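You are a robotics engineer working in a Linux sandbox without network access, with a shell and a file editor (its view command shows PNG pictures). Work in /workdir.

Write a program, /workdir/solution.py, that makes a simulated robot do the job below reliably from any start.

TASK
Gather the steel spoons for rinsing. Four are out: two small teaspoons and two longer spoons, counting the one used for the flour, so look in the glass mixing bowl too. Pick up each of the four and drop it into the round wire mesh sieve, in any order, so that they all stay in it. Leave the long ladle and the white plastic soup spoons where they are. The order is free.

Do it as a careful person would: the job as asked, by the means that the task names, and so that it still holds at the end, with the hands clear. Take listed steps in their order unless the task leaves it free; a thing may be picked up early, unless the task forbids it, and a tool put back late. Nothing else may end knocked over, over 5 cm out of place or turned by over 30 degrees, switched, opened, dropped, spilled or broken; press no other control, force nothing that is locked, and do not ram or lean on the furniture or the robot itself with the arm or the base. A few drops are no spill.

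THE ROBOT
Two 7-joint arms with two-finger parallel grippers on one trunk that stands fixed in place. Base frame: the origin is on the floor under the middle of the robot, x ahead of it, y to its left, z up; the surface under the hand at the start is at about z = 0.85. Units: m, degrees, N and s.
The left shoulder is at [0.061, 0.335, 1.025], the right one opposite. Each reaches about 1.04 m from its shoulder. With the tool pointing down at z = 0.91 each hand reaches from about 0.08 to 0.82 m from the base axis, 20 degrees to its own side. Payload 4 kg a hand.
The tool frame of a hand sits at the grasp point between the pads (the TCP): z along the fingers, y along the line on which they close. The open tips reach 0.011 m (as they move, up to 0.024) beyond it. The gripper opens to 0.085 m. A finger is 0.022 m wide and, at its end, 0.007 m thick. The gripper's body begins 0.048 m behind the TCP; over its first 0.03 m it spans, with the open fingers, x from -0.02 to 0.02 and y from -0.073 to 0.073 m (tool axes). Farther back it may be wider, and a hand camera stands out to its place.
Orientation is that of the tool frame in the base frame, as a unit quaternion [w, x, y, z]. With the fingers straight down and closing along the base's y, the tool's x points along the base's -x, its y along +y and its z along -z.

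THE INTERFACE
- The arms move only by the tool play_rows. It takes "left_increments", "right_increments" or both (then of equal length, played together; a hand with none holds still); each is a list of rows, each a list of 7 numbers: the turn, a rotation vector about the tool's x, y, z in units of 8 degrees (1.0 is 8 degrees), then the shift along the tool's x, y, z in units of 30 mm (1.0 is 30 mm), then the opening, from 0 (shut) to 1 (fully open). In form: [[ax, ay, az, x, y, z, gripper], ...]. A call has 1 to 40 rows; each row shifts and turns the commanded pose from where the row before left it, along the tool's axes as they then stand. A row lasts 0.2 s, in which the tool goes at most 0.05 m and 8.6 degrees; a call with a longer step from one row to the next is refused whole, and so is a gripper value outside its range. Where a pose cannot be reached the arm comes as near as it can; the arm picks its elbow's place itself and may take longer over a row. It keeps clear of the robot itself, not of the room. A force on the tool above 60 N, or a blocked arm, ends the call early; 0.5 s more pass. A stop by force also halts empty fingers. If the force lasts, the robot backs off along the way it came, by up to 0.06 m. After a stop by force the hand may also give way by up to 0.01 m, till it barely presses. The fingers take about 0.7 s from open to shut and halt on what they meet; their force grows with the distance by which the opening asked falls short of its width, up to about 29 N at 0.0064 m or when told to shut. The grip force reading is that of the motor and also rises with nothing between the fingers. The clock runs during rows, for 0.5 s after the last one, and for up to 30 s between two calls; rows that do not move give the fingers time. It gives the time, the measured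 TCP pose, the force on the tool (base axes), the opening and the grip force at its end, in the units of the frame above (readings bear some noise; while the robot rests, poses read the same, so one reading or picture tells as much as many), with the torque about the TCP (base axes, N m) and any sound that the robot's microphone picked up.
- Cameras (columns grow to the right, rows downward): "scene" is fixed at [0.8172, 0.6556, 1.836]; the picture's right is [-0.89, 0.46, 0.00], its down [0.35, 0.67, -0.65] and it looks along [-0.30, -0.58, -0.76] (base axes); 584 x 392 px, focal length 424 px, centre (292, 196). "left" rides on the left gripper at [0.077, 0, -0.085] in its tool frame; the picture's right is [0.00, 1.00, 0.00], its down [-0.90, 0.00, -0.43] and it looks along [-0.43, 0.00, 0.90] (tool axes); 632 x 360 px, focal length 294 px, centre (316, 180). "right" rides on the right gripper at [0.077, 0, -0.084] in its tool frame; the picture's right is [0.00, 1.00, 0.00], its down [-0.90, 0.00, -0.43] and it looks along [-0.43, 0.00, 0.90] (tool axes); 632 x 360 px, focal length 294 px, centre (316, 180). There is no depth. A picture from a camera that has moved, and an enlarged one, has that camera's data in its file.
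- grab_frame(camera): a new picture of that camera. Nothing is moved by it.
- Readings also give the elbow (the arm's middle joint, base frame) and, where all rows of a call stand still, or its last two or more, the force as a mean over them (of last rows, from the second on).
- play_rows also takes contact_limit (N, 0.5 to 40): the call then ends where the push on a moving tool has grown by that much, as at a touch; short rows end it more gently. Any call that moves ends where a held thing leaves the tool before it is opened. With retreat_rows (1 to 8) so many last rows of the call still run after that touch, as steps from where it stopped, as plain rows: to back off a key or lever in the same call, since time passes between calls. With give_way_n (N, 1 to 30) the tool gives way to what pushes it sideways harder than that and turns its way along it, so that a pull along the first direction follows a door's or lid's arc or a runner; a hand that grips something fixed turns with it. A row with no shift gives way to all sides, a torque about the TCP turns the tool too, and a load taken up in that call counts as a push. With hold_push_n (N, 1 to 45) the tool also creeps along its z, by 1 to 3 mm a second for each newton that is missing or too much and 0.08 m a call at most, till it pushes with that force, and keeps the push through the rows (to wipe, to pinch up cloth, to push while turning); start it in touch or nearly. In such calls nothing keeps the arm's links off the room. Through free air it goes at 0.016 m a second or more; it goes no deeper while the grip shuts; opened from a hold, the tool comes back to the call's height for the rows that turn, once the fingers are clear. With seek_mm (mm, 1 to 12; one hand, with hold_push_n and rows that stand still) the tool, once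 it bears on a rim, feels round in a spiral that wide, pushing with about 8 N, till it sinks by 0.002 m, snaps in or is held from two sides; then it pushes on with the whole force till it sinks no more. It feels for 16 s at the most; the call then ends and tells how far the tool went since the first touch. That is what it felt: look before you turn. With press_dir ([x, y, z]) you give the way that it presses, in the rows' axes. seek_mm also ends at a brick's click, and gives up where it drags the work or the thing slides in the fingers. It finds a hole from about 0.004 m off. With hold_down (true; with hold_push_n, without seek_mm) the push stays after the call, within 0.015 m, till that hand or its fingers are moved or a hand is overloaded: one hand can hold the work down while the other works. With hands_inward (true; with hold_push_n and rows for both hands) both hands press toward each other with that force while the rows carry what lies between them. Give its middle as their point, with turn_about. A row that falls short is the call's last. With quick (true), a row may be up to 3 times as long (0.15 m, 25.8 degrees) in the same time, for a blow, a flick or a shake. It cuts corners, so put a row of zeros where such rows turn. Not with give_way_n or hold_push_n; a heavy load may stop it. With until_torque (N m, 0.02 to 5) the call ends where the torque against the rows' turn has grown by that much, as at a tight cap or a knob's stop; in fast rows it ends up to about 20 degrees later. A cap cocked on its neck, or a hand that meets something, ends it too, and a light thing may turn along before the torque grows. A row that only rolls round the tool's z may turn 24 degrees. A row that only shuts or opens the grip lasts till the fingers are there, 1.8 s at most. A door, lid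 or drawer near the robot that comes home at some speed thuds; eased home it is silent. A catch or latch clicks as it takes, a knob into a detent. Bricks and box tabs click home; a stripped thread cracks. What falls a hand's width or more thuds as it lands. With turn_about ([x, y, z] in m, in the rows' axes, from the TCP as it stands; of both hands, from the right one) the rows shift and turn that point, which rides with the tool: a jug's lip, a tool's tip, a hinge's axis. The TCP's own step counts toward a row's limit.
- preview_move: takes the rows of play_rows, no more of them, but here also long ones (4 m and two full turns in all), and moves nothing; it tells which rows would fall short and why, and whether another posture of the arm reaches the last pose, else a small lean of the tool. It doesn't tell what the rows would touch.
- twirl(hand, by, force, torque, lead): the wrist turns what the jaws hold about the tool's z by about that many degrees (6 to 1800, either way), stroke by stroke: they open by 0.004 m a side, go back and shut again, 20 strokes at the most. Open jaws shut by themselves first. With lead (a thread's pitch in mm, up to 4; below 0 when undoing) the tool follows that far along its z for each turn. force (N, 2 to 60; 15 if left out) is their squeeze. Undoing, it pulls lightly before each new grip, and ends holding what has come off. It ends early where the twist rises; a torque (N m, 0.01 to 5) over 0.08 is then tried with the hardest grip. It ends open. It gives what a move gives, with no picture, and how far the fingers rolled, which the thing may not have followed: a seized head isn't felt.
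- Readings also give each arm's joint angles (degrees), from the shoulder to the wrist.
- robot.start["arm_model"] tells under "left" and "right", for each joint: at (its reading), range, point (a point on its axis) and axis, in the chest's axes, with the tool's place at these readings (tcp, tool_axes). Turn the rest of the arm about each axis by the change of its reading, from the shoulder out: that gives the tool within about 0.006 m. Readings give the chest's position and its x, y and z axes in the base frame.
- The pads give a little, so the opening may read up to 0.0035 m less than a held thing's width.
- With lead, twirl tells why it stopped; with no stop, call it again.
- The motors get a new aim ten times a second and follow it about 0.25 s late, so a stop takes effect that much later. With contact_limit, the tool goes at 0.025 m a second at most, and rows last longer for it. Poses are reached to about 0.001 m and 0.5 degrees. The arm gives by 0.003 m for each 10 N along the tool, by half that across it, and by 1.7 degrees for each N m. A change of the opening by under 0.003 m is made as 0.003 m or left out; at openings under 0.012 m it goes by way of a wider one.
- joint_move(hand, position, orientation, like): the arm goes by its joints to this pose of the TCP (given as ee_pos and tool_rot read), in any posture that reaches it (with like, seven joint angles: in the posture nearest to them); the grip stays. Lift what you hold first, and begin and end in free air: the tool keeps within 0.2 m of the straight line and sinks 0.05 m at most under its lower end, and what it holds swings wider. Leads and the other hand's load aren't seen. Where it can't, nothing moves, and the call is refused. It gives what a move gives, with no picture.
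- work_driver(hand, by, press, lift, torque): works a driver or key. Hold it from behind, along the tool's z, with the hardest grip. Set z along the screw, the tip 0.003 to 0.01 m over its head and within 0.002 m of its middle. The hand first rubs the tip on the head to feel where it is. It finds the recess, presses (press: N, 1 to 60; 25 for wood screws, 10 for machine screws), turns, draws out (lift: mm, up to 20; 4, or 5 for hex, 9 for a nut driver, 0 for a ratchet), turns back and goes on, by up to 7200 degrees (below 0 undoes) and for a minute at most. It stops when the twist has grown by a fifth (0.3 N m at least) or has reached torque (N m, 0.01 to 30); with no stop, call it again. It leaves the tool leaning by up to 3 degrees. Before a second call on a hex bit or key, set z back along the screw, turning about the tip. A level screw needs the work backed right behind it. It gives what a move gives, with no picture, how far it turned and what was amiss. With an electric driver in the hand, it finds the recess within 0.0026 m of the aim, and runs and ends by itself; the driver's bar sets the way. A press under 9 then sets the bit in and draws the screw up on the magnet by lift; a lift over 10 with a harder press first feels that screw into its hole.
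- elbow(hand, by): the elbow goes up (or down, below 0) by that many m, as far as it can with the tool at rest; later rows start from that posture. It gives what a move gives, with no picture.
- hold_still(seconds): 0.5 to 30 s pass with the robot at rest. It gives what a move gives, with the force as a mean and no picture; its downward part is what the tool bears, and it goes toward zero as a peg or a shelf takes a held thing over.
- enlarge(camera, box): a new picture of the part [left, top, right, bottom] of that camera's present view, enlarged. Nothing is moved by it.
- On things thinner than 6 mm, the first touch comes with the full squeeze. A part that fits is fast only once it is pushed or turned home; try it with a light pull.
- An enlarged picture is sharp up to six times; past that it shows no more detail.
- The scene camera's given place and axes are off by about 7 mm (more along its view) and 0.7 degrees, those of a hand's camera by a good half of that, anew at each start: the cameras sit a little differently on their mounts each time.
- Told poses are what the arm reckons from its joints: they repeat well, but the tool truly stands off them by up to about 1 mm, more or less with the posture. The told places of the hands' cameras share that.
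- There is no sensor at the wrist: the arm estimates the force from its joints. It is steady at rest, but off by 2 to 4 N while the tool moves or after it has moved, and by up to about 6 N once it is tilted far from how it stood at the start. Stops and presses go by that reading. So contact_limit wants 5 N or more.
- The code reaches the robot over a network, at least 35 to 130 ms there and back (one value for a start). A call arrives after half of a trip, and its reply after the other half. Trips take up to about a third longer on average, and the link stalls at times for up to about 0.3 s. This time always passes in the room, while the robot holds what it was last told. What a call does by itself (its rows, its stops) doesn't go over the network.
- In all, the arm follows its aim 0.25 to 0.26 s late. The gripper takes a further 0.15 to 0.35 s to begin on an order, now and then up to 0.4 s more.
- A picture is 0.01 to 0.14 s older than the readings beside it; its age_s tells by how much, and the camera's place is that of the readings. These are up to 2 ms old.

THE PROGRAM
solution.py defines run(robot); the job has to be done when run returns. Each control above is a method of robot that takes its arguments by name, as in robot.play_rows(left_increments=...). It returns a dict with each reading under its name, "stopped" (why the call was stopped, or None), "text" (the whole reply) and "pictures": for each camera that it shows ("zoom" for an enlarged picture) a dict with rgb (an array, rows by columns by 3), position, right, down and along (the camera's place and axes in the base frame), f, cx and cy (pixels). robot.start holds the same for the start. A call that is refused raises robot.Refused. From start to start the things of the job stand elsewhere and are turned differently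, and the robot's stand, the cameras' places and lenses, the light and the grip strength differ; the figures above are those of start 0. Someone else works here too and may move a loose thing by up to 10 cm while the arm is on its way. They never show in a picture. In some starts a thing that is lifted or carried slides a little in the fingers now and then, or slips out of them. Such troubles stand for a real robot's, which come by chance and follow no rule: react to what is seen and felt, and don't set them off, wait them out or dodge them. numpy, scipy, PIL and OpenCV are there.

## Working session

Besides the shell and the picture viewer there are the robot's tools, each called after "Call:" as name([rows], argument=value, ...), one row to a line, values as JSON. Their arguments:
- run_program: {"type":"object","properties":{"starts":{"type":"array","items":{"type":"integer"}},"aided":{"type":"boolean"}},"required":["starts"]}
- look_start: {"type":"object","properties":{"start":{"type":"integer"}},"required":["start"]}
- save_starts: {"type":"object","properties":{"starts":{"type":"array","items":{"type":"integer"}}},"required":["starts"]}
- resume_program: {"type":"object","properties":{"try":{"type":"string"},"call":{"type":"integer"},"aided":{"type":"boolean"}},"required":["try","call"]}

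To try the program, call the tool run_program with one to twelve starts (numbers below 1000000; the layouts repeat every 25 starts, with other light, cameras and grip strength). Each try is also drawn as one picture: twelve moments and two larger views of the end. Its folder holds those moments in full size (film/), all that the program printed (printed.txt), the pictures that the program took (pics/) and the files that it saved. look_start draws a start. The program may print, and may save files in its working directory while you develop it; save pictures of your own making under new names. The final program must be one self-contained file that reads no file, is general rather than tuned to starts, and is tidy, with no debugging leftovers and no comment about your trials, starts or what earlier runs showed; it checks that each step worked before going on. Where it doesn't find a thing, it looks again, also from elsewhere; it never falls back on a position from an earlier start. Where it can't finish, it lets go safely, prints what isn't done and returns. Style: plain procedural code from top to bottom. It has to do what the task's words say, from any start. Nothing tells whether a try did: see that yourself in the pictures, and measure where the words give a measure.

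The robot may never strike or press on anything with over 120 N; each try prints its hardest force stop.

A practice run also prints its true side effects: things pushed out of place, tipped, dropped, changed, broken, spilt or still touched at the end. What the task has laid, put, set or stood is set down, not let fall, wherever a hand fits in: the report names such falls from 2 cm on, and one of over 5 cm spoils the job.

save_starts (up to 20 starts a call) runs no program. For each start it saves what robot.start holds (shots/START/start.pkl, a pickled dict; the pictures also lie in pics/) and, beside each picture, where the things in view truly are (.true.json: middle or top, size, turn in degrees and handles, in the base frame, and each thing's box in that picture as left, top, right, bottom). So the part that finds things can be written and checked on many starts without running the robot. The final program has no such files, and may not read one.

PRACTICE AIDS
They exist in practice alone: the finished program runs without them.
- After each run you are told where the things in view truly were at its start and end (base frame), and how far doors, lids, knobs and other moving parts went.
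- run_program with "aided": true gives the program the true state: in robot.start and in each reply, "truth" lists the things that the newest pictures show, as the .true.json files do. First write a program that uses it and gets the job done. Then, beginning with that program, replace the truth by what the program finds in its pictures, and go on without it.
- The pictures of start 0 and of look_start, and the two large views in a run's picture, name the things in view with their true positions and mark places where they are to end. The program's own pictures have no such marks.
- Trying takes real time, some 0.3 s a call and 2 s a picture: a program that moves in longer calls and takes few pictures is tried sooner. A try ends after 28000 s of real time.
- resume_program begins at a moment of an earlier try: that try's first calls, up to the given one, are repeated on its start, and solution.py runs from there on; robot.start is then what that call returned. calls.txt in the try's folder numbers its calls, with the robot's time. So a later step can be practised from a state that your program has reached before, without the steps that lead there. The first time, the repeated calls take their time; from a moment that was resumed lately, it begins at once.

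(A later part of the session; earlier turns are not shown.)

```bash
cd /workdir; wc -l dev/sol.py; sed -n 1,330p dev/sol.py
```

```text
985 dev/sol.py
"""Gather the four steel spoons into the wire sieve.

The spoons and the sieve are found by fitting their outlines to the pictures of the hand
cameras. A pose is [x, y, z, yaw, pitch] (m, degrees); the x axis of a thing runs along its
handle and rises by the pitch.
"""
import itertools

import cv2
import numpy as np
from scipy.spatial.transform import Rotation

UP = np.array([0.0, 0.0, 1.0])
FLIP = np.diag([1.0, -1.0, -1.0])
COUNTER = 0.85
SPOON_COUNT = 4

SIDE = {"left": 1, "right": -1}
SHOULDER = {hand: np.array([0.061, 0.335 * side, 1.025]) for hand, side in SIDE.items()}
UPPER_ARM, FOREARM, HAND_LENGTH = 0.4208, 0.3143, 0.31
CAMERA_MOUNT = np.array([0.0767, 0.0, -0.0845])
FINGER_TIP = 0.024
TRAVEL_HEIGHT = COUNTER + 0.23
CARRY_HEIGHT = COUNTER + 0.155
WELL_INSIDE = 0.42
SLIDE_LENGTH = 0.07

# The nearly shut gripper in tool axes: (z, half x, half y), and two boxes on it as (middle, half size).
HULL = np.array([(-0.13, 0.045, 0.045), (-0.09, 0.035, 0.066), (-0.069, 0.02, 0.068), (-0.05, 0.02, 0.06),
                 (-0.024, 0.02, 0.04), (-0.012, 0.012, 0.029), (FINGER_TIP, 0.011, 0.022)])
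FITTINGS = [((0.08, 0, -0.1), (0.025, 0.022, 0.027)), ((-0.05, 0, -0.103), (0.017, 0.035, 0.025))]

# Half outlines in mm, as (length from the bowl's tip, half width, height when lying).
PLAIN_SPOON = np.array([
    (0, 0, 9), (1.2, 4.5, 9), (4, 8, 9), (10, 11.8, 9.5), (17, 14.2, 9), (25, 14.5, 9), (34, 13.3, 9),
    (39, 10.5, 10), (45, 3.4, 11), (50, 2.8, 12.5), (59, 2.7, 13), (70, 3.4, 11), (84, 4, 8),
    (98, 4.5, 5), (112, 4.8, 2.5), (126, 5, 1.5), (134, 5, 2), (138.5, 3.3, 2), (140, 0, 2)])
FLOUR_SPOON = np.array([
    (0, 0, 25), (1.7, 5.7, 24.4), (7, 12.4, 22.4), (15, 18.3, 19.3), (25, 22.4, 15.6), (35.5, 23.4, 12),
    (46, 21.6, 8.2), (55.5, 16.5, 5), (63, 9.8, 3.2), (69.5, 5, 2.7), (76, 3.5, 2.8), (90, 3.4, 4.8), (107, 4.3, 7),
    (131, 6.5, 8.5), (161, 8.6, 6.7), (181, 9, 4.2), (188, 8, 2.8), (193, 4.3, 1.7), (195, 0, 1.5)])

# The sieve, from the middle of its rim: wires in mm, the rest in m and degrees.
SIEVE_HANDLE = np.array([(92, 18, 0), (120, 9.5, 0), (226, 12, 0), (233, 9, 0), (237, 0, 0)])
SIEVE_HOOK = np.array([(-109, 0, 0), (-109, 8, 0), (-104, 13.5, 0), (-92, 15, 0)])
RIM_RADIUS, RIM_HEIGHT = 0.0905, COUNTER + 0.08
RIM_PITCHES = (-6.5, -20.0)  # standing on its bottom, or tipped onto its handle
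STANDING_HEIGHT, STANDING_PITCH = COUNTER + 0.1, 39.0

# Places from which the counter is surveyed, as (hand, x, y, tilt).
SURVEY = [("right", 0.60, -0.15, 35), ("right", 0.50, -0.05, 15), ("right", 0.40, -0.28, 20),
          ("left", 0.42, 0.45, 20), ("left", 0.55, 0.25, 25), ("left", 0.38, 0.15, 15)]
ROUND_SIEVE = [("left", 125), ("left", 45), ("right", -35), ("right", -125)]
SURVEY_SHIFTS = [(0, 0), (0.03, -0.07), (-0.04, 0.07), (0.06, 0.04), (-0.02, -0.12), (0.02, 0.12)]


# ---------------------------------------------------------------- geometry

def wrap(degrees):
    return (degrees + 180) % 360 - 180


def heading(degrees):
    a = np.radians(degrees)
    return np.stack([np.cos(a), np.sin(a), 0 * a], -1)


def azimuth(vector):
    return np.degrees(np.arctan2(vector[1], vector[0]))


def turn(vector):
    return Rotation.from_rotvec(vector, degrees=True).as_matrix()


def apart(a, b):
    """Distance over the counter."""
    return np.linalg.norm(np.asarray(a)[..., :2] - np.asarray(b)[..., :2], axis=-1)


def placed(points, poses):
    """Points of a thing at one pose or at many."""
    poses = np.asarray(poses, float)
    ahead, pitch = heading(poses[..., 3]), np.radians(poses[..., 4:5])
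    axes = np.stack([ahead * np.cos(pitch) + UP * np.sin(pitch), heading(poses[..., 3] + 90),
                     UP * np.cos(pitch) - ahead * np.sin(pitch)], -2)
    return points @ axes + poses[..., None, :3]


def counter_grid(step, height):
    x, y = np.meshgrid(np.arange(0.1, 1.0, step), np.arange(-0.65, 0.75, step), indexing="ij")
    return np.stack([x, y, np.full_like(x, height)], -1)


def traced(half, count):
    """Evenly spaced points (m) on both sides of a half outline, and their outward normals."""
    run = np.r_[0, np.cumsum(np.linalg.norm(np.diff(half, axis=0), axis=1))]
    line = np.stack([np.interp(np.linspace(0, run[-1], count + 1), run, c) for c in half.T], 1) / 1000
    points, normals = (line[1:] + line[:-1]) / 2, np.cross(UP, np.diff(line, axis=0))
    normals /= np.linalg.norm(normals, axis=1, keepdims=True)
    return np.r_[points, points * [1, -1, 1]], np.r_[normals, normals * [1, -1, 1]]


def spoon_model(name, half, grip, standing=False):
    """A spoon's outline about the place where it is gripped.

    Its parts are the bowl, the shaft and the end of the handle. Of a spoon that stands in the
    mixing bowl only the piece beyond the rim shows clearly: its two sides and its end.
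    """
    height = np.interp(grip, half[:, 0], half[:, 2])
    half = half - [grip, 0, height]
    edge, out = whole = traced(half, 90 if standing else 40)
    along = (edge[:, 0] * 1000 + grip) / np.ptp(half[:, 0])
    if standing:
        edge, out, along = (values[along > 0.74] for values in (edge, out, along))
    parts = [edge[:, 1] > 0, edge[:, 1] < 0] if standing else [along < 0.32, along > 0.36]
    return dict(name=name, standing=standing, height=height / 1000, spine=half * [1, 0, 1] / 1000,
                whole=whole, edge=edge, out=out, parts=parts + [along > 0.975])


LYING = [spoon_model("teaspoon", PLAIN_SPOON, 78), spoon_model("long spoon", PLAIN_SPOON * 1.35, 104),
         spoon_model("flour spoon", FLOUR_SPOON, 115)]
STANDING = spoon_model("flour spoon", FLOUR_SPOON, 172, standing=True)
RING = heading(np.arange(0, 360, 6.0))
WIRES, WIRE_SIDES = (np.concatenate(pair) for pair in zip(traced(SIEVE_HANDLE, 16), traced(SIEVE_HOOK, 4)))
SIEVE_BODY = np.concatenate([WIRES] + [RING * RIM_RADIUS * np.sqrt(1 - (depth / 0.082) ** 2) - depth * UP
                                       for depth in (0, 0.015, 0.03, 0.045, 0.06)])


# ---------------------------------------------------------------- pictures

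def project(view, points):
    seen = (points - view["position"]) @ view["axes"]
    return seen[..., :2] / np.maximum(seen[..., 2:], 0.01) * view["f"] + view["centre"]


def sample(view, layer, points):
    """The layer's values where the points appear; NaN where they are out of sight."""
    pixels = project(view, points).astype(np.float32).reshape(-1, 2)
    padded = np.concatenate([pixels, np.zeros((-len(pixels) % 1024, 2), np.float32)])
    values = cv2.remap(view[layer], padded.reshape(-1, 1024, 2), None, cv2.INTER_LINEAR, borderValue=np.nan)
    return values.ravel()[:len(pixels)].reshape(points.shape[:-1])


def contrast(view, bright, dark, layer="light"):
    return np.tanh((sample(view, layer, bright) - sample(view, "light", dark)) / 0.5)


def pixel_size(view, pose):
    return np.linalg.norm(pose[:3] - view["position"]) / view["f"]


def search(score, guess, spread, first=1200, rounds=9):
    """Maximise a score by a shrinking random search round the guess or guesses."""
    rng = np.random.default_rng(0)
    pool = np.atleast_2d(np.array(guess, float))
    for i in range(rounds):
        count, reach = (first, 1.0) if i == 0 else (250, 0.4 * 0.62 ** (i - 1))
        steps = rng.uniform(-1, 1, (count, len(spread))) * spread * reach
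        trial = np.concatenate([pool, pool[rng.integers(len(pool), size=count)] + steps])
        pool = trial[np.argsort(-score(trial))[:max(4, 24 - 3 * i)]]
    return pool[0]


def plain_view(picture, position):
    return dict(position=position, f=picture["f"], centre=np.array([picture["cx"], picture["cy"]]) - 0.5,
                axes=np.stack([picture["right"], picture["down"], picture["along"]], 1),
                light=np.log(np.asarray(picture["rgb"], np.float32).mean(2) + 20))


def camera_mount(picture, tcp, rot):
    """Where the camera truly sits on the hand, from the bright edges of the open finger pads."""
    view = plain_view(picture, tcp + rot @ CAMERA_MOUNT)
    (y0, y1), (z0, z1), e = (0.0442, 0.0495), (-0.0264, 0.0083), 0.0005
    long_edges = [((y + d, z), (y - d, z)) for z in np.linspace(z0 + 0.002, z1 - 0.002, 14)
                  for y, d in ((y0, e), (y1, -e))]
    short_edges = [((y, z + d), (y, z - d)) for y in np.linspace(y0 + 0.001, y1 - 0.001, 5)
                   for z, d in ((z0, e), (z1, -2 * e))]
    pairs = np.array([[(0.011, side * y, z) for y, z in pair] for pair in long_edges + short_edges
                      for side in (1, -1)])
    signed = np.arange(len(pairs)) < 2 * len(long_edges)

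    def score(shifts):
        points = (pairs - shifts[:, None, None]) @ rot.T + tcp
        marks = np.nan_to_num(contrast(view, points[:, :, 0], points[:, :, 1]))
        return np.where(signed, marks, abs(marks)).mean(1)

    return CAMERA_MOUNT + search(score, np.zeros(3), [0.009, 0.009, 0.015], first=4000)


def make_view(picture, tcp, rot, mount, width):
    """A picture as layers of brightness, grain and yellowness, with the gripper blanked out."""
    view = plain_view(picture, tcp + rot @ mount)
    rgb, light = np.asarray(picture["rgb"], np.float32), view["light"]
    gripper = np.zeros(light.shape, np.uint8)
    w, tip = width / 2, FINGER_TIP - 0.012 * (width / 0.085) ** 2.5
    finger = [(w, tip), (w + 0.009, tip), (w + 0.014, tip - 0.04), (w, tip - 0.04)]
    links = [(w + 0.002, tip - 0.04), (w + 0.02, tip - 0.037), (0.072, -0.04), (0.072, -0.06), (0.6 * w, -0.06)]
    for side, (depth, part) in itertools.product((1, -1), ((0.012, finger), (0.017, links))):
        corners = np.array([(x, side * y, z) for x in (-depth, depth) for y, z in part]) @ rot.T + tcp
        cv2.fillConvexPoly(gripper, cv2.convexHull(project(view, corners).round().astype(np.int32)), 1)
    yellow = np.log((rgb[..., :2].min(2) + 20) / (rgb[..., 2] + 20))
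    layers = dict(light=light, peak=cv2.dilate(light, np.ones((3, 3))),
                  grain=cv2.medianBlur(cv2.blur(abs(light - cv2.GaussianBlur(light, (0, 0), 1.5)), (3, 3)), 5),
                  yellow=yellow - np.median(yellow[light > np.median(light)]))
    for name, layer in layers.items():
        view[name] = np.where(gripper, np.nan, layer).astype(np.float32)
    return view


# ---------------------------------------------------------------- finding spoons

def spoon_edges(view, model, poses, near):
    """For each outline point, how much brighter it is inside than outside."""
    pixel, edge, out = pixel_size(view, near), model["edge"], model["out"]
    inside = np.fmax(*[sample(view, "light", placed(edge - out * depth, poses))
                       for depth in (0.5 * pixel, 0.5 * pixel + 0.0009)])
    outside = sample(view, "light", placed(edge + out * (0.0006 + 1.2 * pixel), poses))
    return np.nan_to_num(np.tanh((inside - outside) / 0.5))


def loose_edges(view, model, poses):
    """The same with some millimetres of slack, on every third point."""
    edge, out = model["edge"], model["out"]
    kept = (np.arange(len(edge)) % 3 == 0) | model["parts"][-1]
    inside = edge - out * np.clip(abs(edge[:, 1:2]), 0.003, 0.004)
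    marks = np.nan_to_num(contrast(view, placed(inside[kept], poses), placed((edge + 0.006 * out)[kept], poses),
                                   "peak"))
    return likeness(marks, [part[kept] for part in model["parts"]])


def likeness(marks, parts):
    """High only where all parts of the outline match."""
    first, second, end = (marks[..., part].mean(-1) for part in parts)
    return 0.45 * marks.mean(-1) + 0.4 * np.minimum(first, second) + 0.15 * end


def fit_spoon(views, model, guess, spread, **effort):
    """The spoon near the guess that fits the views best, with a mark of up to 1."""
    near = np.atleast_2d(guess)[0]

    def score(poses):
        return np.mean([likeness(spoon_edges(view, model, poses, near), model["parts"]) for view in views], 0)

    pose = search(score, guess, spread, **effort)
    return dict(model=model, pose=pose, mark=score(pose), views=views)


def runs_on(view, model, pose):
    """How clearly the bright streak goes on past an end of the spoon, as the ladle's handle would."""
    past = np.outer(np.linspace(0.008, 0.035, 8), [1, 0, 0])
    line = np.array([model["spine"][0] - past, model["spine"][-1] + past])
    middle, sides = (np.fmax.reduce([sample(view, layer, placed(line + [0, y, 0], pose)) for y in offsets])
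                     for layer, offsets in (("peak", (-0.003, 0, 0.003)), ("light", (-0.016, 0.016))))
    return np.nan_to_num(np.tanh((middle - sides) / 0.5)).mean(1).max()


def distinct(spoons):
    """Keep the best of all the sightings that lie on the same streak."""
    kept = []
    for spoon in sorted(spoons, key=lambda s: -s["mark"]):
        if all(apart(spoon["pose"], placed(other["model"]["whole"][0], other["pose"])).min() > 0.012 for other in kept):
            kept.append(spoon)
    return kept


def spot_lying(view):
    """Try every kind of spoon, in every direction, on each thin bright streak of the counter."""
    cells = counter_grid(0.002, COUNTER + 0.011)
    light = sample(view, "peak", cells)
    thin = cv2.morphologyEx(np.nan_to_num(light, nan=9), cv2.MORPH_TOPHAT,
                            cv2.getStructuringElement(cv2.MORPH_ELLIPSE, (13, 13)))
    thin = cv2.GaussianBlur(thin * np.isfinite(light), (0, 0), 1.2)
    crest = (thin > 0.3) & (thin > cv2.dilate(thin, np.ones((3, 3))) - 0.06)
    seeds = cells[crest & (np.indices(thin.shape).sum(0) % 2 == 0)]
    if not len(seeds):
        return []
    found = []
    for model in LYING:
        poses = np.array([[x, y, COUNTER + model["height"], yaw, 0] for x, y, _ in seeds for yaw in range(0, 360, 6)])
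        marks = np.concatenate([loose_edges(view, model, poses[i:i + 5000]) for i in range(0, len(poses), 5000)])
        for _ in range(8):
            if marks.max() < 0.35:
                break
            guess = poses[marks.argmax()]
            marks[apart(poses, guess) < 0.025] = 0
            spoon = fit_spoon([view], model, guess, [0.006, 0.006, 0, 5, 0], first=400, rounds=5)
            if spoon["mark"] > 0.45:
                spoon = fit_spoon([view], model, spoon["pose"], [0.01, 0.01, 0, 5, 0])
                spoon["mark"] -= 0.5 * max(0.0, runs_on(view, model, spoon["pose"]) - 0.5)
                found.append(spoon)
    return found


def find_mixing_bowl(views):
    """The middle of the pale yellow batter; None if there is none."""
    cells, covers = counter_grid(0.004, COUNTER + 0.02), []
    for view in views:
        yellow, light = sample(view, "yellow", cells), sample(view, "light", cells)
        batter = (yellow > 0.1) & (yellow < 0.6) & (light > 4.5)
        covers.append(cv2.GaussianBlur(batter.astype(np.float32), (0, 0), 7))
    cover = np.max(covers, 0)
    return cells.reshape(-1, 3)[cover.argmax()] if cover.max() > 0.55 else None


def spot_standing(views, bowl):
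    """The best match for a handle that rises out of the mixing bowl in any direction."""
    poses = np.array([[*(bowl + reach * heading(way))[:2], STANDING_HEIGHT, way + skew, STANDING_PITCH]
                      for way in np.arange(0, 360, 1.5) for reach in np.arange(0.085, 0.135, 0.004)
                      for skew in range(-30, 31, 10)])
    marks, found = sum(loose_edges(view, STANDING, poses) for view in views), []
    for _ in range(3):
        guess = poses[marks.argmax()]
        marks[apart(poses, guess) < 0.02] = -np.inf
        found.append(fit_spoon(views, STANDING, guess, [0.008, 0.008, 0.01, 8, 4]))
    return max(found, key=lambda spoon: spoon["mark"])


def things_near(views, spoon, sieve):
    """Points above the counter round a spoon that look bright from every side, but for the spoon and the sieve."""
    model, pose, span = spoon["model"], spoon["pose"], np.arange(-0.2, 0.201, 0.005)
    points = np.stack(np.meshgrid(span, span, np.arange(0.009, 0.1, 0.007)), -1).reshape(-1, 3) + [*pose[:2], COUNTER]
    light = np.array([sample(view, "peak", points) - np.nanpercentile(view["light"], 35) for view in views])
    points = points[~(light < 0.5).any(0) & (np.isfinite(light).sum(0) >= 3) & (apart(points, sieve) > 0.11)]
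    known = np.concatenate([placed(model["whole"][0], pose), placed(model["spine"], pose), placed(WIRES, sieve)])
    return points[apart(points[:, None], known).min(1) > 0.013]


def from_hand(job, hand, view):
    """The view in the tool's upright axes."""
```

```bash
cd /workdir; sed -n 330,680p dev/sol.py
```

```text
    """The view in the tool's upright axes."""
    return dict(view, position=FLIP @ job["mount"][hand], axes=FLIP @ measured(job, hand)[1].T @ view["axes"])


def flour_load(view, model, held):
    """The share of the held spoon's bowl that is covered with flour."""
    rim = model["whole"][0][model["whole"][0][:, 0] < model["spine"][0, 0] + 0.045]
    yellow = sample(view, "yellow", placed(np.concatenate([rim * [1, k, 1] for k in (0.15, 0.45, 0.75)]), held))
    return (yellow > 0.08).sum() / max(1, np.isfinite(yellow).sum())


def fit_in_hand(view, model, held):
    """The held spoon's pose in the tool's upright axes: as it was, unless the view shows it has slid."""
    edge, out = model["whole"]
    free = placed(edge, held)[:, 0] > 0.014
    edge, out = edge[free], out[free]

    def score(poses):
        rim, inside, outside = (placed(edge + offset * out, poses) for offset in (-0.0002, -0.0008, 0.0007))
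        bright = np.fmax(contrast(view, rim, outside), contrast(view, inside, outside))
        batter = np.tanh((sample(view, "yellow", outside) - sample(view, "yellow", inside)) / 0.15)
        marks = np.maximum(bright, batter)
        return np.nansum(marks, -1) / np.maximum(np.isfinite(marks).sum(-1), 0.7 * len(edge))

    same = search(score, held, [0.002, 0.0015, 0.002, 2, 2], first=600, rounds=6)
    slid = search(score, same, [0.01, 0.001, 0.006, 2, 40], first=4000)
    return slid if score(slid) > max(0.35, 1.45 * score(same)) else held


# ---------------------------------------------------------------- finding the sieve

def sieve_edges(view, poses, near, slack=0.0):
    """Marks along the rim's outer edge and along the wires; NaN where out of sight."""
    gap = max(0.001, 1.2 * pixel_size(view, near)) + slack
    layer = "peak" if slack else "light"
    inside, outside, beyond = (placed(RING * (RIM_RADIUS + offset), poses) for offset in (-gap, gap, gap + 0.004))
    rim = contrast(view, inside, outside, layer)
    if not slack:
        rim = np.minimum(rim, -contrast(view, beyond, inside, "peak"))
    wires = [contrast(view, placed(WIRES, poses), placed(WIRES + side * (gap + 0.002) * WIRE_SIDES, poses), layer)
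             for side in (1, -1)]
    return rim, np.minimum(*wires)


def fit_sieve(views, guess, spread, slack=0.0, first=1200):
    near = np.atleast_2d(guess)[0]
    return search(lambda poses: sum(np.nan_to_num(marks).mean(-1) for view in views
                                    for marks in sieve_edges(view, poses, near, slack)), guess, spread, first, 7)


def sieve_match(views, poses):
    """How well what can be seen of the rim and of the wires matches, given a pose for each view."""
    rim, wires = map(np.concatenate, zip(*[sieve_edges(view, pose, pose) for view, pose in zip(views, poses)]))
    return np.nansum(rim) / max(12, np.isfinite(rim).sum()), np.nansum(wires) / max(10, np.isfinite(wires).sum())


def find_sieve(views):
    """A bright ring round a grainy inside, with a wire handle; None if there is none."""
    cells = counter_grid(0.008, RIM_HEIGHT).reshape(-1, 1, 3)
    ring, marks, seen = RING[::3], 0, 0
    for view in views:
        rim = contrast(view, cells + 0.078 * ring, cells + 0.104 * ring, "peak")
        mesh = np.minimum(sample(view, "grain", cells + 0.06 * ring) / 0.04, 1)
        marks = marks + np.nan_to_num(rim).mean(1) + np.nan_to_num(mesh - 0.5).mean(1)
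        seen = seen + np.isfinite(rim).mean(1)
    marks = marks / np.maximum(seen, 1)
    for _ in range(5):
        middle = cells[marks.argmax(), 0]
        marks[apart(cells[:, 0], middle) < 0.05] = -np.inf
        fits = []
        for pitch in RIM_PITCHES:
            guesses = [[*middle, yaw, pitch] for yaw in range(0, 360, 10)]
            rough = fit_sieve(views, guesses, [0.025, 0.025, 0, 5, 0], slack=0.004, first=5000)
            fits.append(fit_sieve(views, rough, [0.008, 0.008, 0.004, 4, 5]))
        pose = max(fits, key=lambda fit: sum(sieve_match(views, [fit] * len(views))))
        rim, wires = sieve_match(views, [fit_sieve([view], pose, [0.006, 0.006, 0, 2, 0], first=500) for view in views])
        if rim > 0.2 and wires > 0.25 and rim + wires > 0.65:
            return pose
    return None


# ---------------------------------------------------------------- moving

def measured(job, hand):
    w, x, y, z = job["reading"][hand + "_tool_rot"]
    return np.array(job["reading"][hand + "_ee_pos"]), Rotation.from_quat([x, y, z, w]).as_matrix()


def finger_gap(job, hand):
    return job["reading"][hand + "_gripper_width"]


def holding(job, hand):
    return job["opening"][hand] == 0 and finger_gap(job, hand) > 0.001


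def tool(yaw, tilt=0, roll=0):
    """Fingers down with the camera toward yaw; a tilt points them toward the camera's side."""
    return turn(yaw * UP) @ turn([0, -tilt, 0]) @ turn([roll, 0, 0]) @ FLIP


def yaw_and_lean(rot):
    axis = np.cross(-UP, rot[:, 2])
    lean = axis / max(np.linalg.norm(axis), 1e-9) * np.degrees(np.arccos(np.clip(-rot[2, 2], -1, 1)))
    return azimuth((turn(-lean) @ rot)[:, 0]), lean


def wrist(hand, position, rot):
    """The wrist's place as seen from the shoulder."""
    return position - HAND_LENGTH * rot[:, 2] - SHOULDER[hand]


def posture(hand, position, rot):
    """Joint angles near those that reach the pose with the elbow straight up."""
    arm = wrist(hand, position, rot)
    span, way = np.linalg.norm(arm), azimuth(arm)
    shoulder, elbow = np.degrees(np.arccos(np.clip(
        [(UPPER_ARM ** 2 + span ** 2 - FOREARM ** 2) / (2 * UPPER_ARM * span),
         (span ** 2 - UPPER_ARM ** 2 - FOREARM ** 2) / (2 * UPPER_ARM * FOREARM)], -1, 1)))
    lift = np.degrees(np.arccos(arm[2] / span)) - shoulder
    bend = 180 - lift - elbow - np.degrees(np.arcsin(rot[:, 2] @ heading(way)))
    twist = np.clip(-SIDE[hand] * wrap(yaw_and_lean(rot)[0] - way), -174, 174)
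    return [float(angle) for angle in (-SIDE[hand] * way, lift, 0, elbow, 0, bend, twist)]


def within_reach(hand, position, rot):
    """Lean the tool just so far that the wrist is not too near the shoulder, too far from it or too much bent."""
    axis = np.cross(rot[:, 2], position - SHOULDER[hand])
    for _ in range(120):
        span = np.linalg.norm(wrist(hand, position, rot))
        if 0.262 <= span <= 0.712 and posture(hand, position, rot)[5] < 113:
            break
        rot = turn(axis / np.linalg.norm(axis) * (0.5 if span > 0.262 else -0.5)) @ rot
    return rot


def rows_to(job, hand, position, rot):
    """A straight way to the pose, turning in the sense that keeps the last joint in its range."""
    start, start_rot = job["aim"][hand]
    (yaw, lean), (end_yaw, end_lean) = yaw_and_lean(start_rot), yaw_and_lean(rot)
    swing = wrap(azimuth(wrist(hand, position, rot)) - azimuth(wrist(hand, start, start_rot)))
    spin = wrap(end_yaw - yaw)
    if abs(spin) > 20 and abs(job["reading"][hand + "_joint angles"][6] - SIDE[hand] * (spin - swing)) > 190:
        spin -= 360 * np.sign(spin)
    count = int(max(1, np.ceil(np.linalg.norm(position - start) / 0.04),
                    np.ceil((abs(spin) + np.linalg.norm(end_lean - lean)) / 8)))
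    rows, now = [], start_rot
    for share in np.arange(1, count + 1) / count:
        then = turn(lean + (end_lean - lean) * share) @ tool(yaw + spin * share)
        twist = Rotation.from_matrix(now.T @ then).as_rotvec(degrees=True) / 8
        shift = now.T @ (position - start) / count / 0.03
        rows.append([*twist.tolist(), *shift.tolist(), job["opening"][hand]])
        now = then
    return rows


def arrived(job, hand, position, rot):
    here, here_rot = measured(job, hand)
    there = (not job["reading"]["stopped"] and np.linalg.norm(here - position) < 0.005
             and Rotation.from_matrix(here_rot.T @ rot).magnitude() < np.radians(2.5))
    job["aim"][hand] = (position, rot) if there else (here, here_rot)
    return there


def move(job, hand, position, rot, **limits):
    """Go straight to a pose, if all of the way is in reach. True if the tool got there."""
    rot = within_reach(hand, position, rot)
    rows = rows_to(job, hand, position, rot)
    for first in range(0, len(rows), 40):
        part = {hand + "_increments": rows[first:first + 40]}
        try:
            if "short" in job["robot"].preview_move(**part)["text"]:
                return False if first == 0 else arrived(job, hand, position, rot)
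            job["reading"] = job["robot"].play_rows(**part, **limits)
        except job["robot"].Refused:
            break
        if job["reading"]["stopped"]:
            break
    return arrived(job, hand, position, rot)


def set_fingers(job, hand, opening):
    if opening != job["opening"][hand]:
        job["opening"][hand] = opening
        job["reading"] = job["robot"].play_rows(**{hand + "_increments": [[0, 0, 0, 0, 0, 0, opening]]})


def rise(job, hand, height=TRAVEL_HEIGHT):
    """Go straight up; if that fails, try again while turning the tool upright."""
    for share in (1, 0.5, 0):
        position, rot = job["aim"][hand]
        yaw, lean = yaw_and_lean(rot)
        if position[2] > height - 0.005 or move(job, hand, np.array([*position[:2], height]),
                                                turn(share * lean) @ tool(yaw)):
            return True
    return False


def travel(job, hand, position, rot):
    """Go up and then by the joints to a pose well above the counter. True if the tool got there."""
    if not rise(job, hand):
        return False
    rot = within_reach(hand, position, rot)
    x, y, z, w = Rotation.from_matrix(rot).as_quat().tolist()
    try:
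        job["reading"] = job["robot"].joint_move(hand=hand, position=position.tolist(), orientation=[w, x, y, z],
                                                 like=posture(hand, position, rot))
    except job["robot"].Refused:
        return move(job, hand, position, rot)
    return arrived(job, hand, position, rot)


def park(job, hand):
    place = np.array([0.25, 0.75 * SIDE[hand], 1.15])
    if apart(job["aim"][hand][0], place) > 0.02:
        travel(job, hand, place, tool(60 * SIDE[hand]))


def look(job, hand):
    picture = job["robot"].grab_frame(camera=hand)["pictures"][hand]
    return make_view(picture, *measured(job, hand), job["mount"][hand], finger_gap(job, hand))


def look_from(job, hand, position, rot):
    """Get the other arm out of the way, go to the pose and take a picture."""
    park(job, "left" if hand == "right" else "right")
    travel(job, hand, position, rot)
    if not holding(job, hand) and job["aim"][hand][0][2] > CARRY_HEIGHT:
        set_fingers(job, hand, 1.0)
    return look(job, hand)


def clearance(position, rot, points):
    """How near the gripper at this pose comes to the points."""
    seen = (points - position) @ rot
    x, y, z = seen.T
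    gaps = np.max([abs(x) - np.interp(z, HULL[:, 0], HULL[:, 1]), abs(y) - np.interp(z, HULL[:, 0], HULL[:, 2]),
                   z - FINGER_TIP], 0)
    return np.min([gaps] + [(abs(seen - middle) - half).max(1) for middle, half in FITTINGS], initial=1.0)


def hand_for(place):
    return "left" if place[1] > -0.06 else "right"


# ---------------------------------------------------------------- looking round

def look_under_rim(job, hand, place, skew=0):
    """Take a picture of a place beside the sieve from farther out, so that the rim does not hide it."""
    way, offset = azimuth(place[:3] - SHOULDER[hand]), 0.11 * heading(azimuth(place[:3] - job["sieve"][:3]) + skew)
    rot = tool(way, 18 - np.degrees(np.arctan2(offset @ heading(way), 0.35)))
    return look_from(job, hand, np.array([*(place[:3] + offset - rot @ CAMERA_MOUNT)[:2], TRAVEL_HEIGHT]), rot)


def survey(job, shift):
    """Take pictures of all the counter and from round the sieve. True if it and the mixing bowl are found."""
    views = [look_from(job, hand, np.array([x + shift[0], y + shift[1], COUNTER + 0.35]), tool(0, tilt))
             for hand, x, y, tilt in SURVEY]
    sieve, bowl = find_sieve(views), find_mixing_bowl(views)
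    job["bowl"] = job["bowl"] if bowl is None else bowl
    if sieve is None or job["bowl"] is None:
        return False
    job["sieve"] = sieve
    job["views"] = views + [look_under_rim(job, hand, sieve[:3] + 0.1 * heading(way)) for hand, way in ROUND_SIEVE]
    return True


def outside_sieve(job, spoons, least):
    """The good sightings, but none in the sieve or past the mixing bowl, where the wall and the stove are."""
    return distinct([s for s in spoons if s["mark"] > least and apart(s["pose"], job["sieve"]) > 0.07
                     and s["pose"][0] < job["bowl"][0] - 0.1 and s["pose"][1] > job["bowl"][1] - 0.3])


def look_over(job, pose, attempt):
    """Look closely at where a spoon was seen; the lying spoon nearest to that place, or None."""
    hand, side = hand_for(pose), (-1) ** (job["sweep"] + attempt)
    if apart(pose, job["sieve"]) < 0.15:
        view = look_under_rim(job, hand, pose, 15 * side)
    else:
        place = pose[:3] + 0.02 * heading(pose[3]) + 0.04 * side * heading(pose[3] + 90)
        view = look_from(job, hand, np.array([*place[:2], TRAVEL_HEIGHT]), tool(pose[3], 10))
    if apart(pose, job["sieve"]) < 0.22 and not follow_sieve(job, view):
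        refind_sieve(job, hand)
    found = [s for s in outside_sieve(job, spot_lying(view), 0.64) if apart(s["pose"], pose) < 0.13]
    return min(found, key=lambda s: apart(s["pose"], pose) - 0.3 * s["mark"], default=None)


def look_in_bowl(job, bowl, attempt):
    """Look at the mixing bowl from two sides; the spoon that stands in it, or None."""
    hand = hand_for(bowl)
    way = azimuth(bowl - SHOULDER[hand])
    views = []
    for side in (1, -1):
        place = bowl - (0.16 + 0.02 * attempt) * heading(way) + 0.08 * side * heading(way + 90)
        views.append(look_from(job, hand, np.array([*place[:2], COUNTER + 0.29]), tool(way, 32)))
    nearer = find_mixing_bowl(views)
    job["bowl"] = bowl if nearer is None else nearer
    spoon = spot_standing(views, job["bowl"])
    return spoon if spoon["mark"] > 0.5 else None


def follow_sieve(job, view):
    """Correct the sieve's pose from a close view; False if it is no longer about there."""
    pose = fit_sieve([view], job["sieve"], [0.008, 0.008, 0, 3, 0])
    there = sieve_match([view], [pose])[0] > 0.36
    if there:
        job["sieve"] = pose
    return there


def refind_sieve(job, hand):
    """Look for the sieve from high above and round the place where it last stood."""
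    way, views = azimuth(job["sieve"][:3] - SHOULDER[hand]), []
    for ahead, aside in ((-0.02, 0.1), (-0.02, -0.1), (0.06, 0), (-0.09, 0)):
        place = job["sieve"][:3] + ahead * heading(way) + aside * heading(way + 90)
        views.append(look_from(job, hand, np.array([*place[:2], COUNTER + 0.35]), tool(way, 10)))
        pose = find_sieve(views) if len(views) > 1 else None
        if pose is not None:
            job["sieve"] = pose
            return True
    return False


# ---------------------------------------------------------------- picking up

def handle_point(spoon, shift):
    spine = spoon["model"]["spine"]
    return placed(np.array([[shift, 0, np.interp(shift, spine[:, 0], spine[:, 2])]]), spoon["pose"])[0]


def grip_pose(hand, spoon, shift, tilt, roll):
    """The tool's pose with the finger tips just past the handle, but clear of the counter."""
    model, pose, point = spoon["model"], spoon["pose"], handle_point(spoon, shift)
    rot = within_reach(hand, point + 0.014 * UP, tool(pose[3] + 180 * model["standing"], tilt, roll))
    lowest = point[2] + 0.01 * rot[2, 2] - 0.011 * abs(rot[2, 0]) - 0.018 * abs(rot[2, 1])
    short = max(0.0, COUNTER + 0.0015 - lowest) / -rot[2, 2]
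    return point - (FINGER_TIP - 0.01 + short) * rot[:, 2], rot


def grip_lack(job, hand, spoon, grip):
    """By how much a grip comes too near the sieve, or the higher finger tip fails to get down beside the handle."""
    position, rot = grip_pose(hand, spoon, *grip)
    bite = handle_point(spoon, grip[0])[2] - COUNTER - 0.018 * abs(rot[2, 1])
    return max(0.0, 0.008 - clearance(position, rot, placed(SIEVE_BODY, job["sieve"]))) + max(0.0, 0.0045 - bite)


def choose_grip(job, hand, spoon, attempt):
    """Where along the handle to grip and how to lean: as upright as the things beside it allow.

    The pictures make things seem taller than they are, so what is high up counts for only so much.
    """
```

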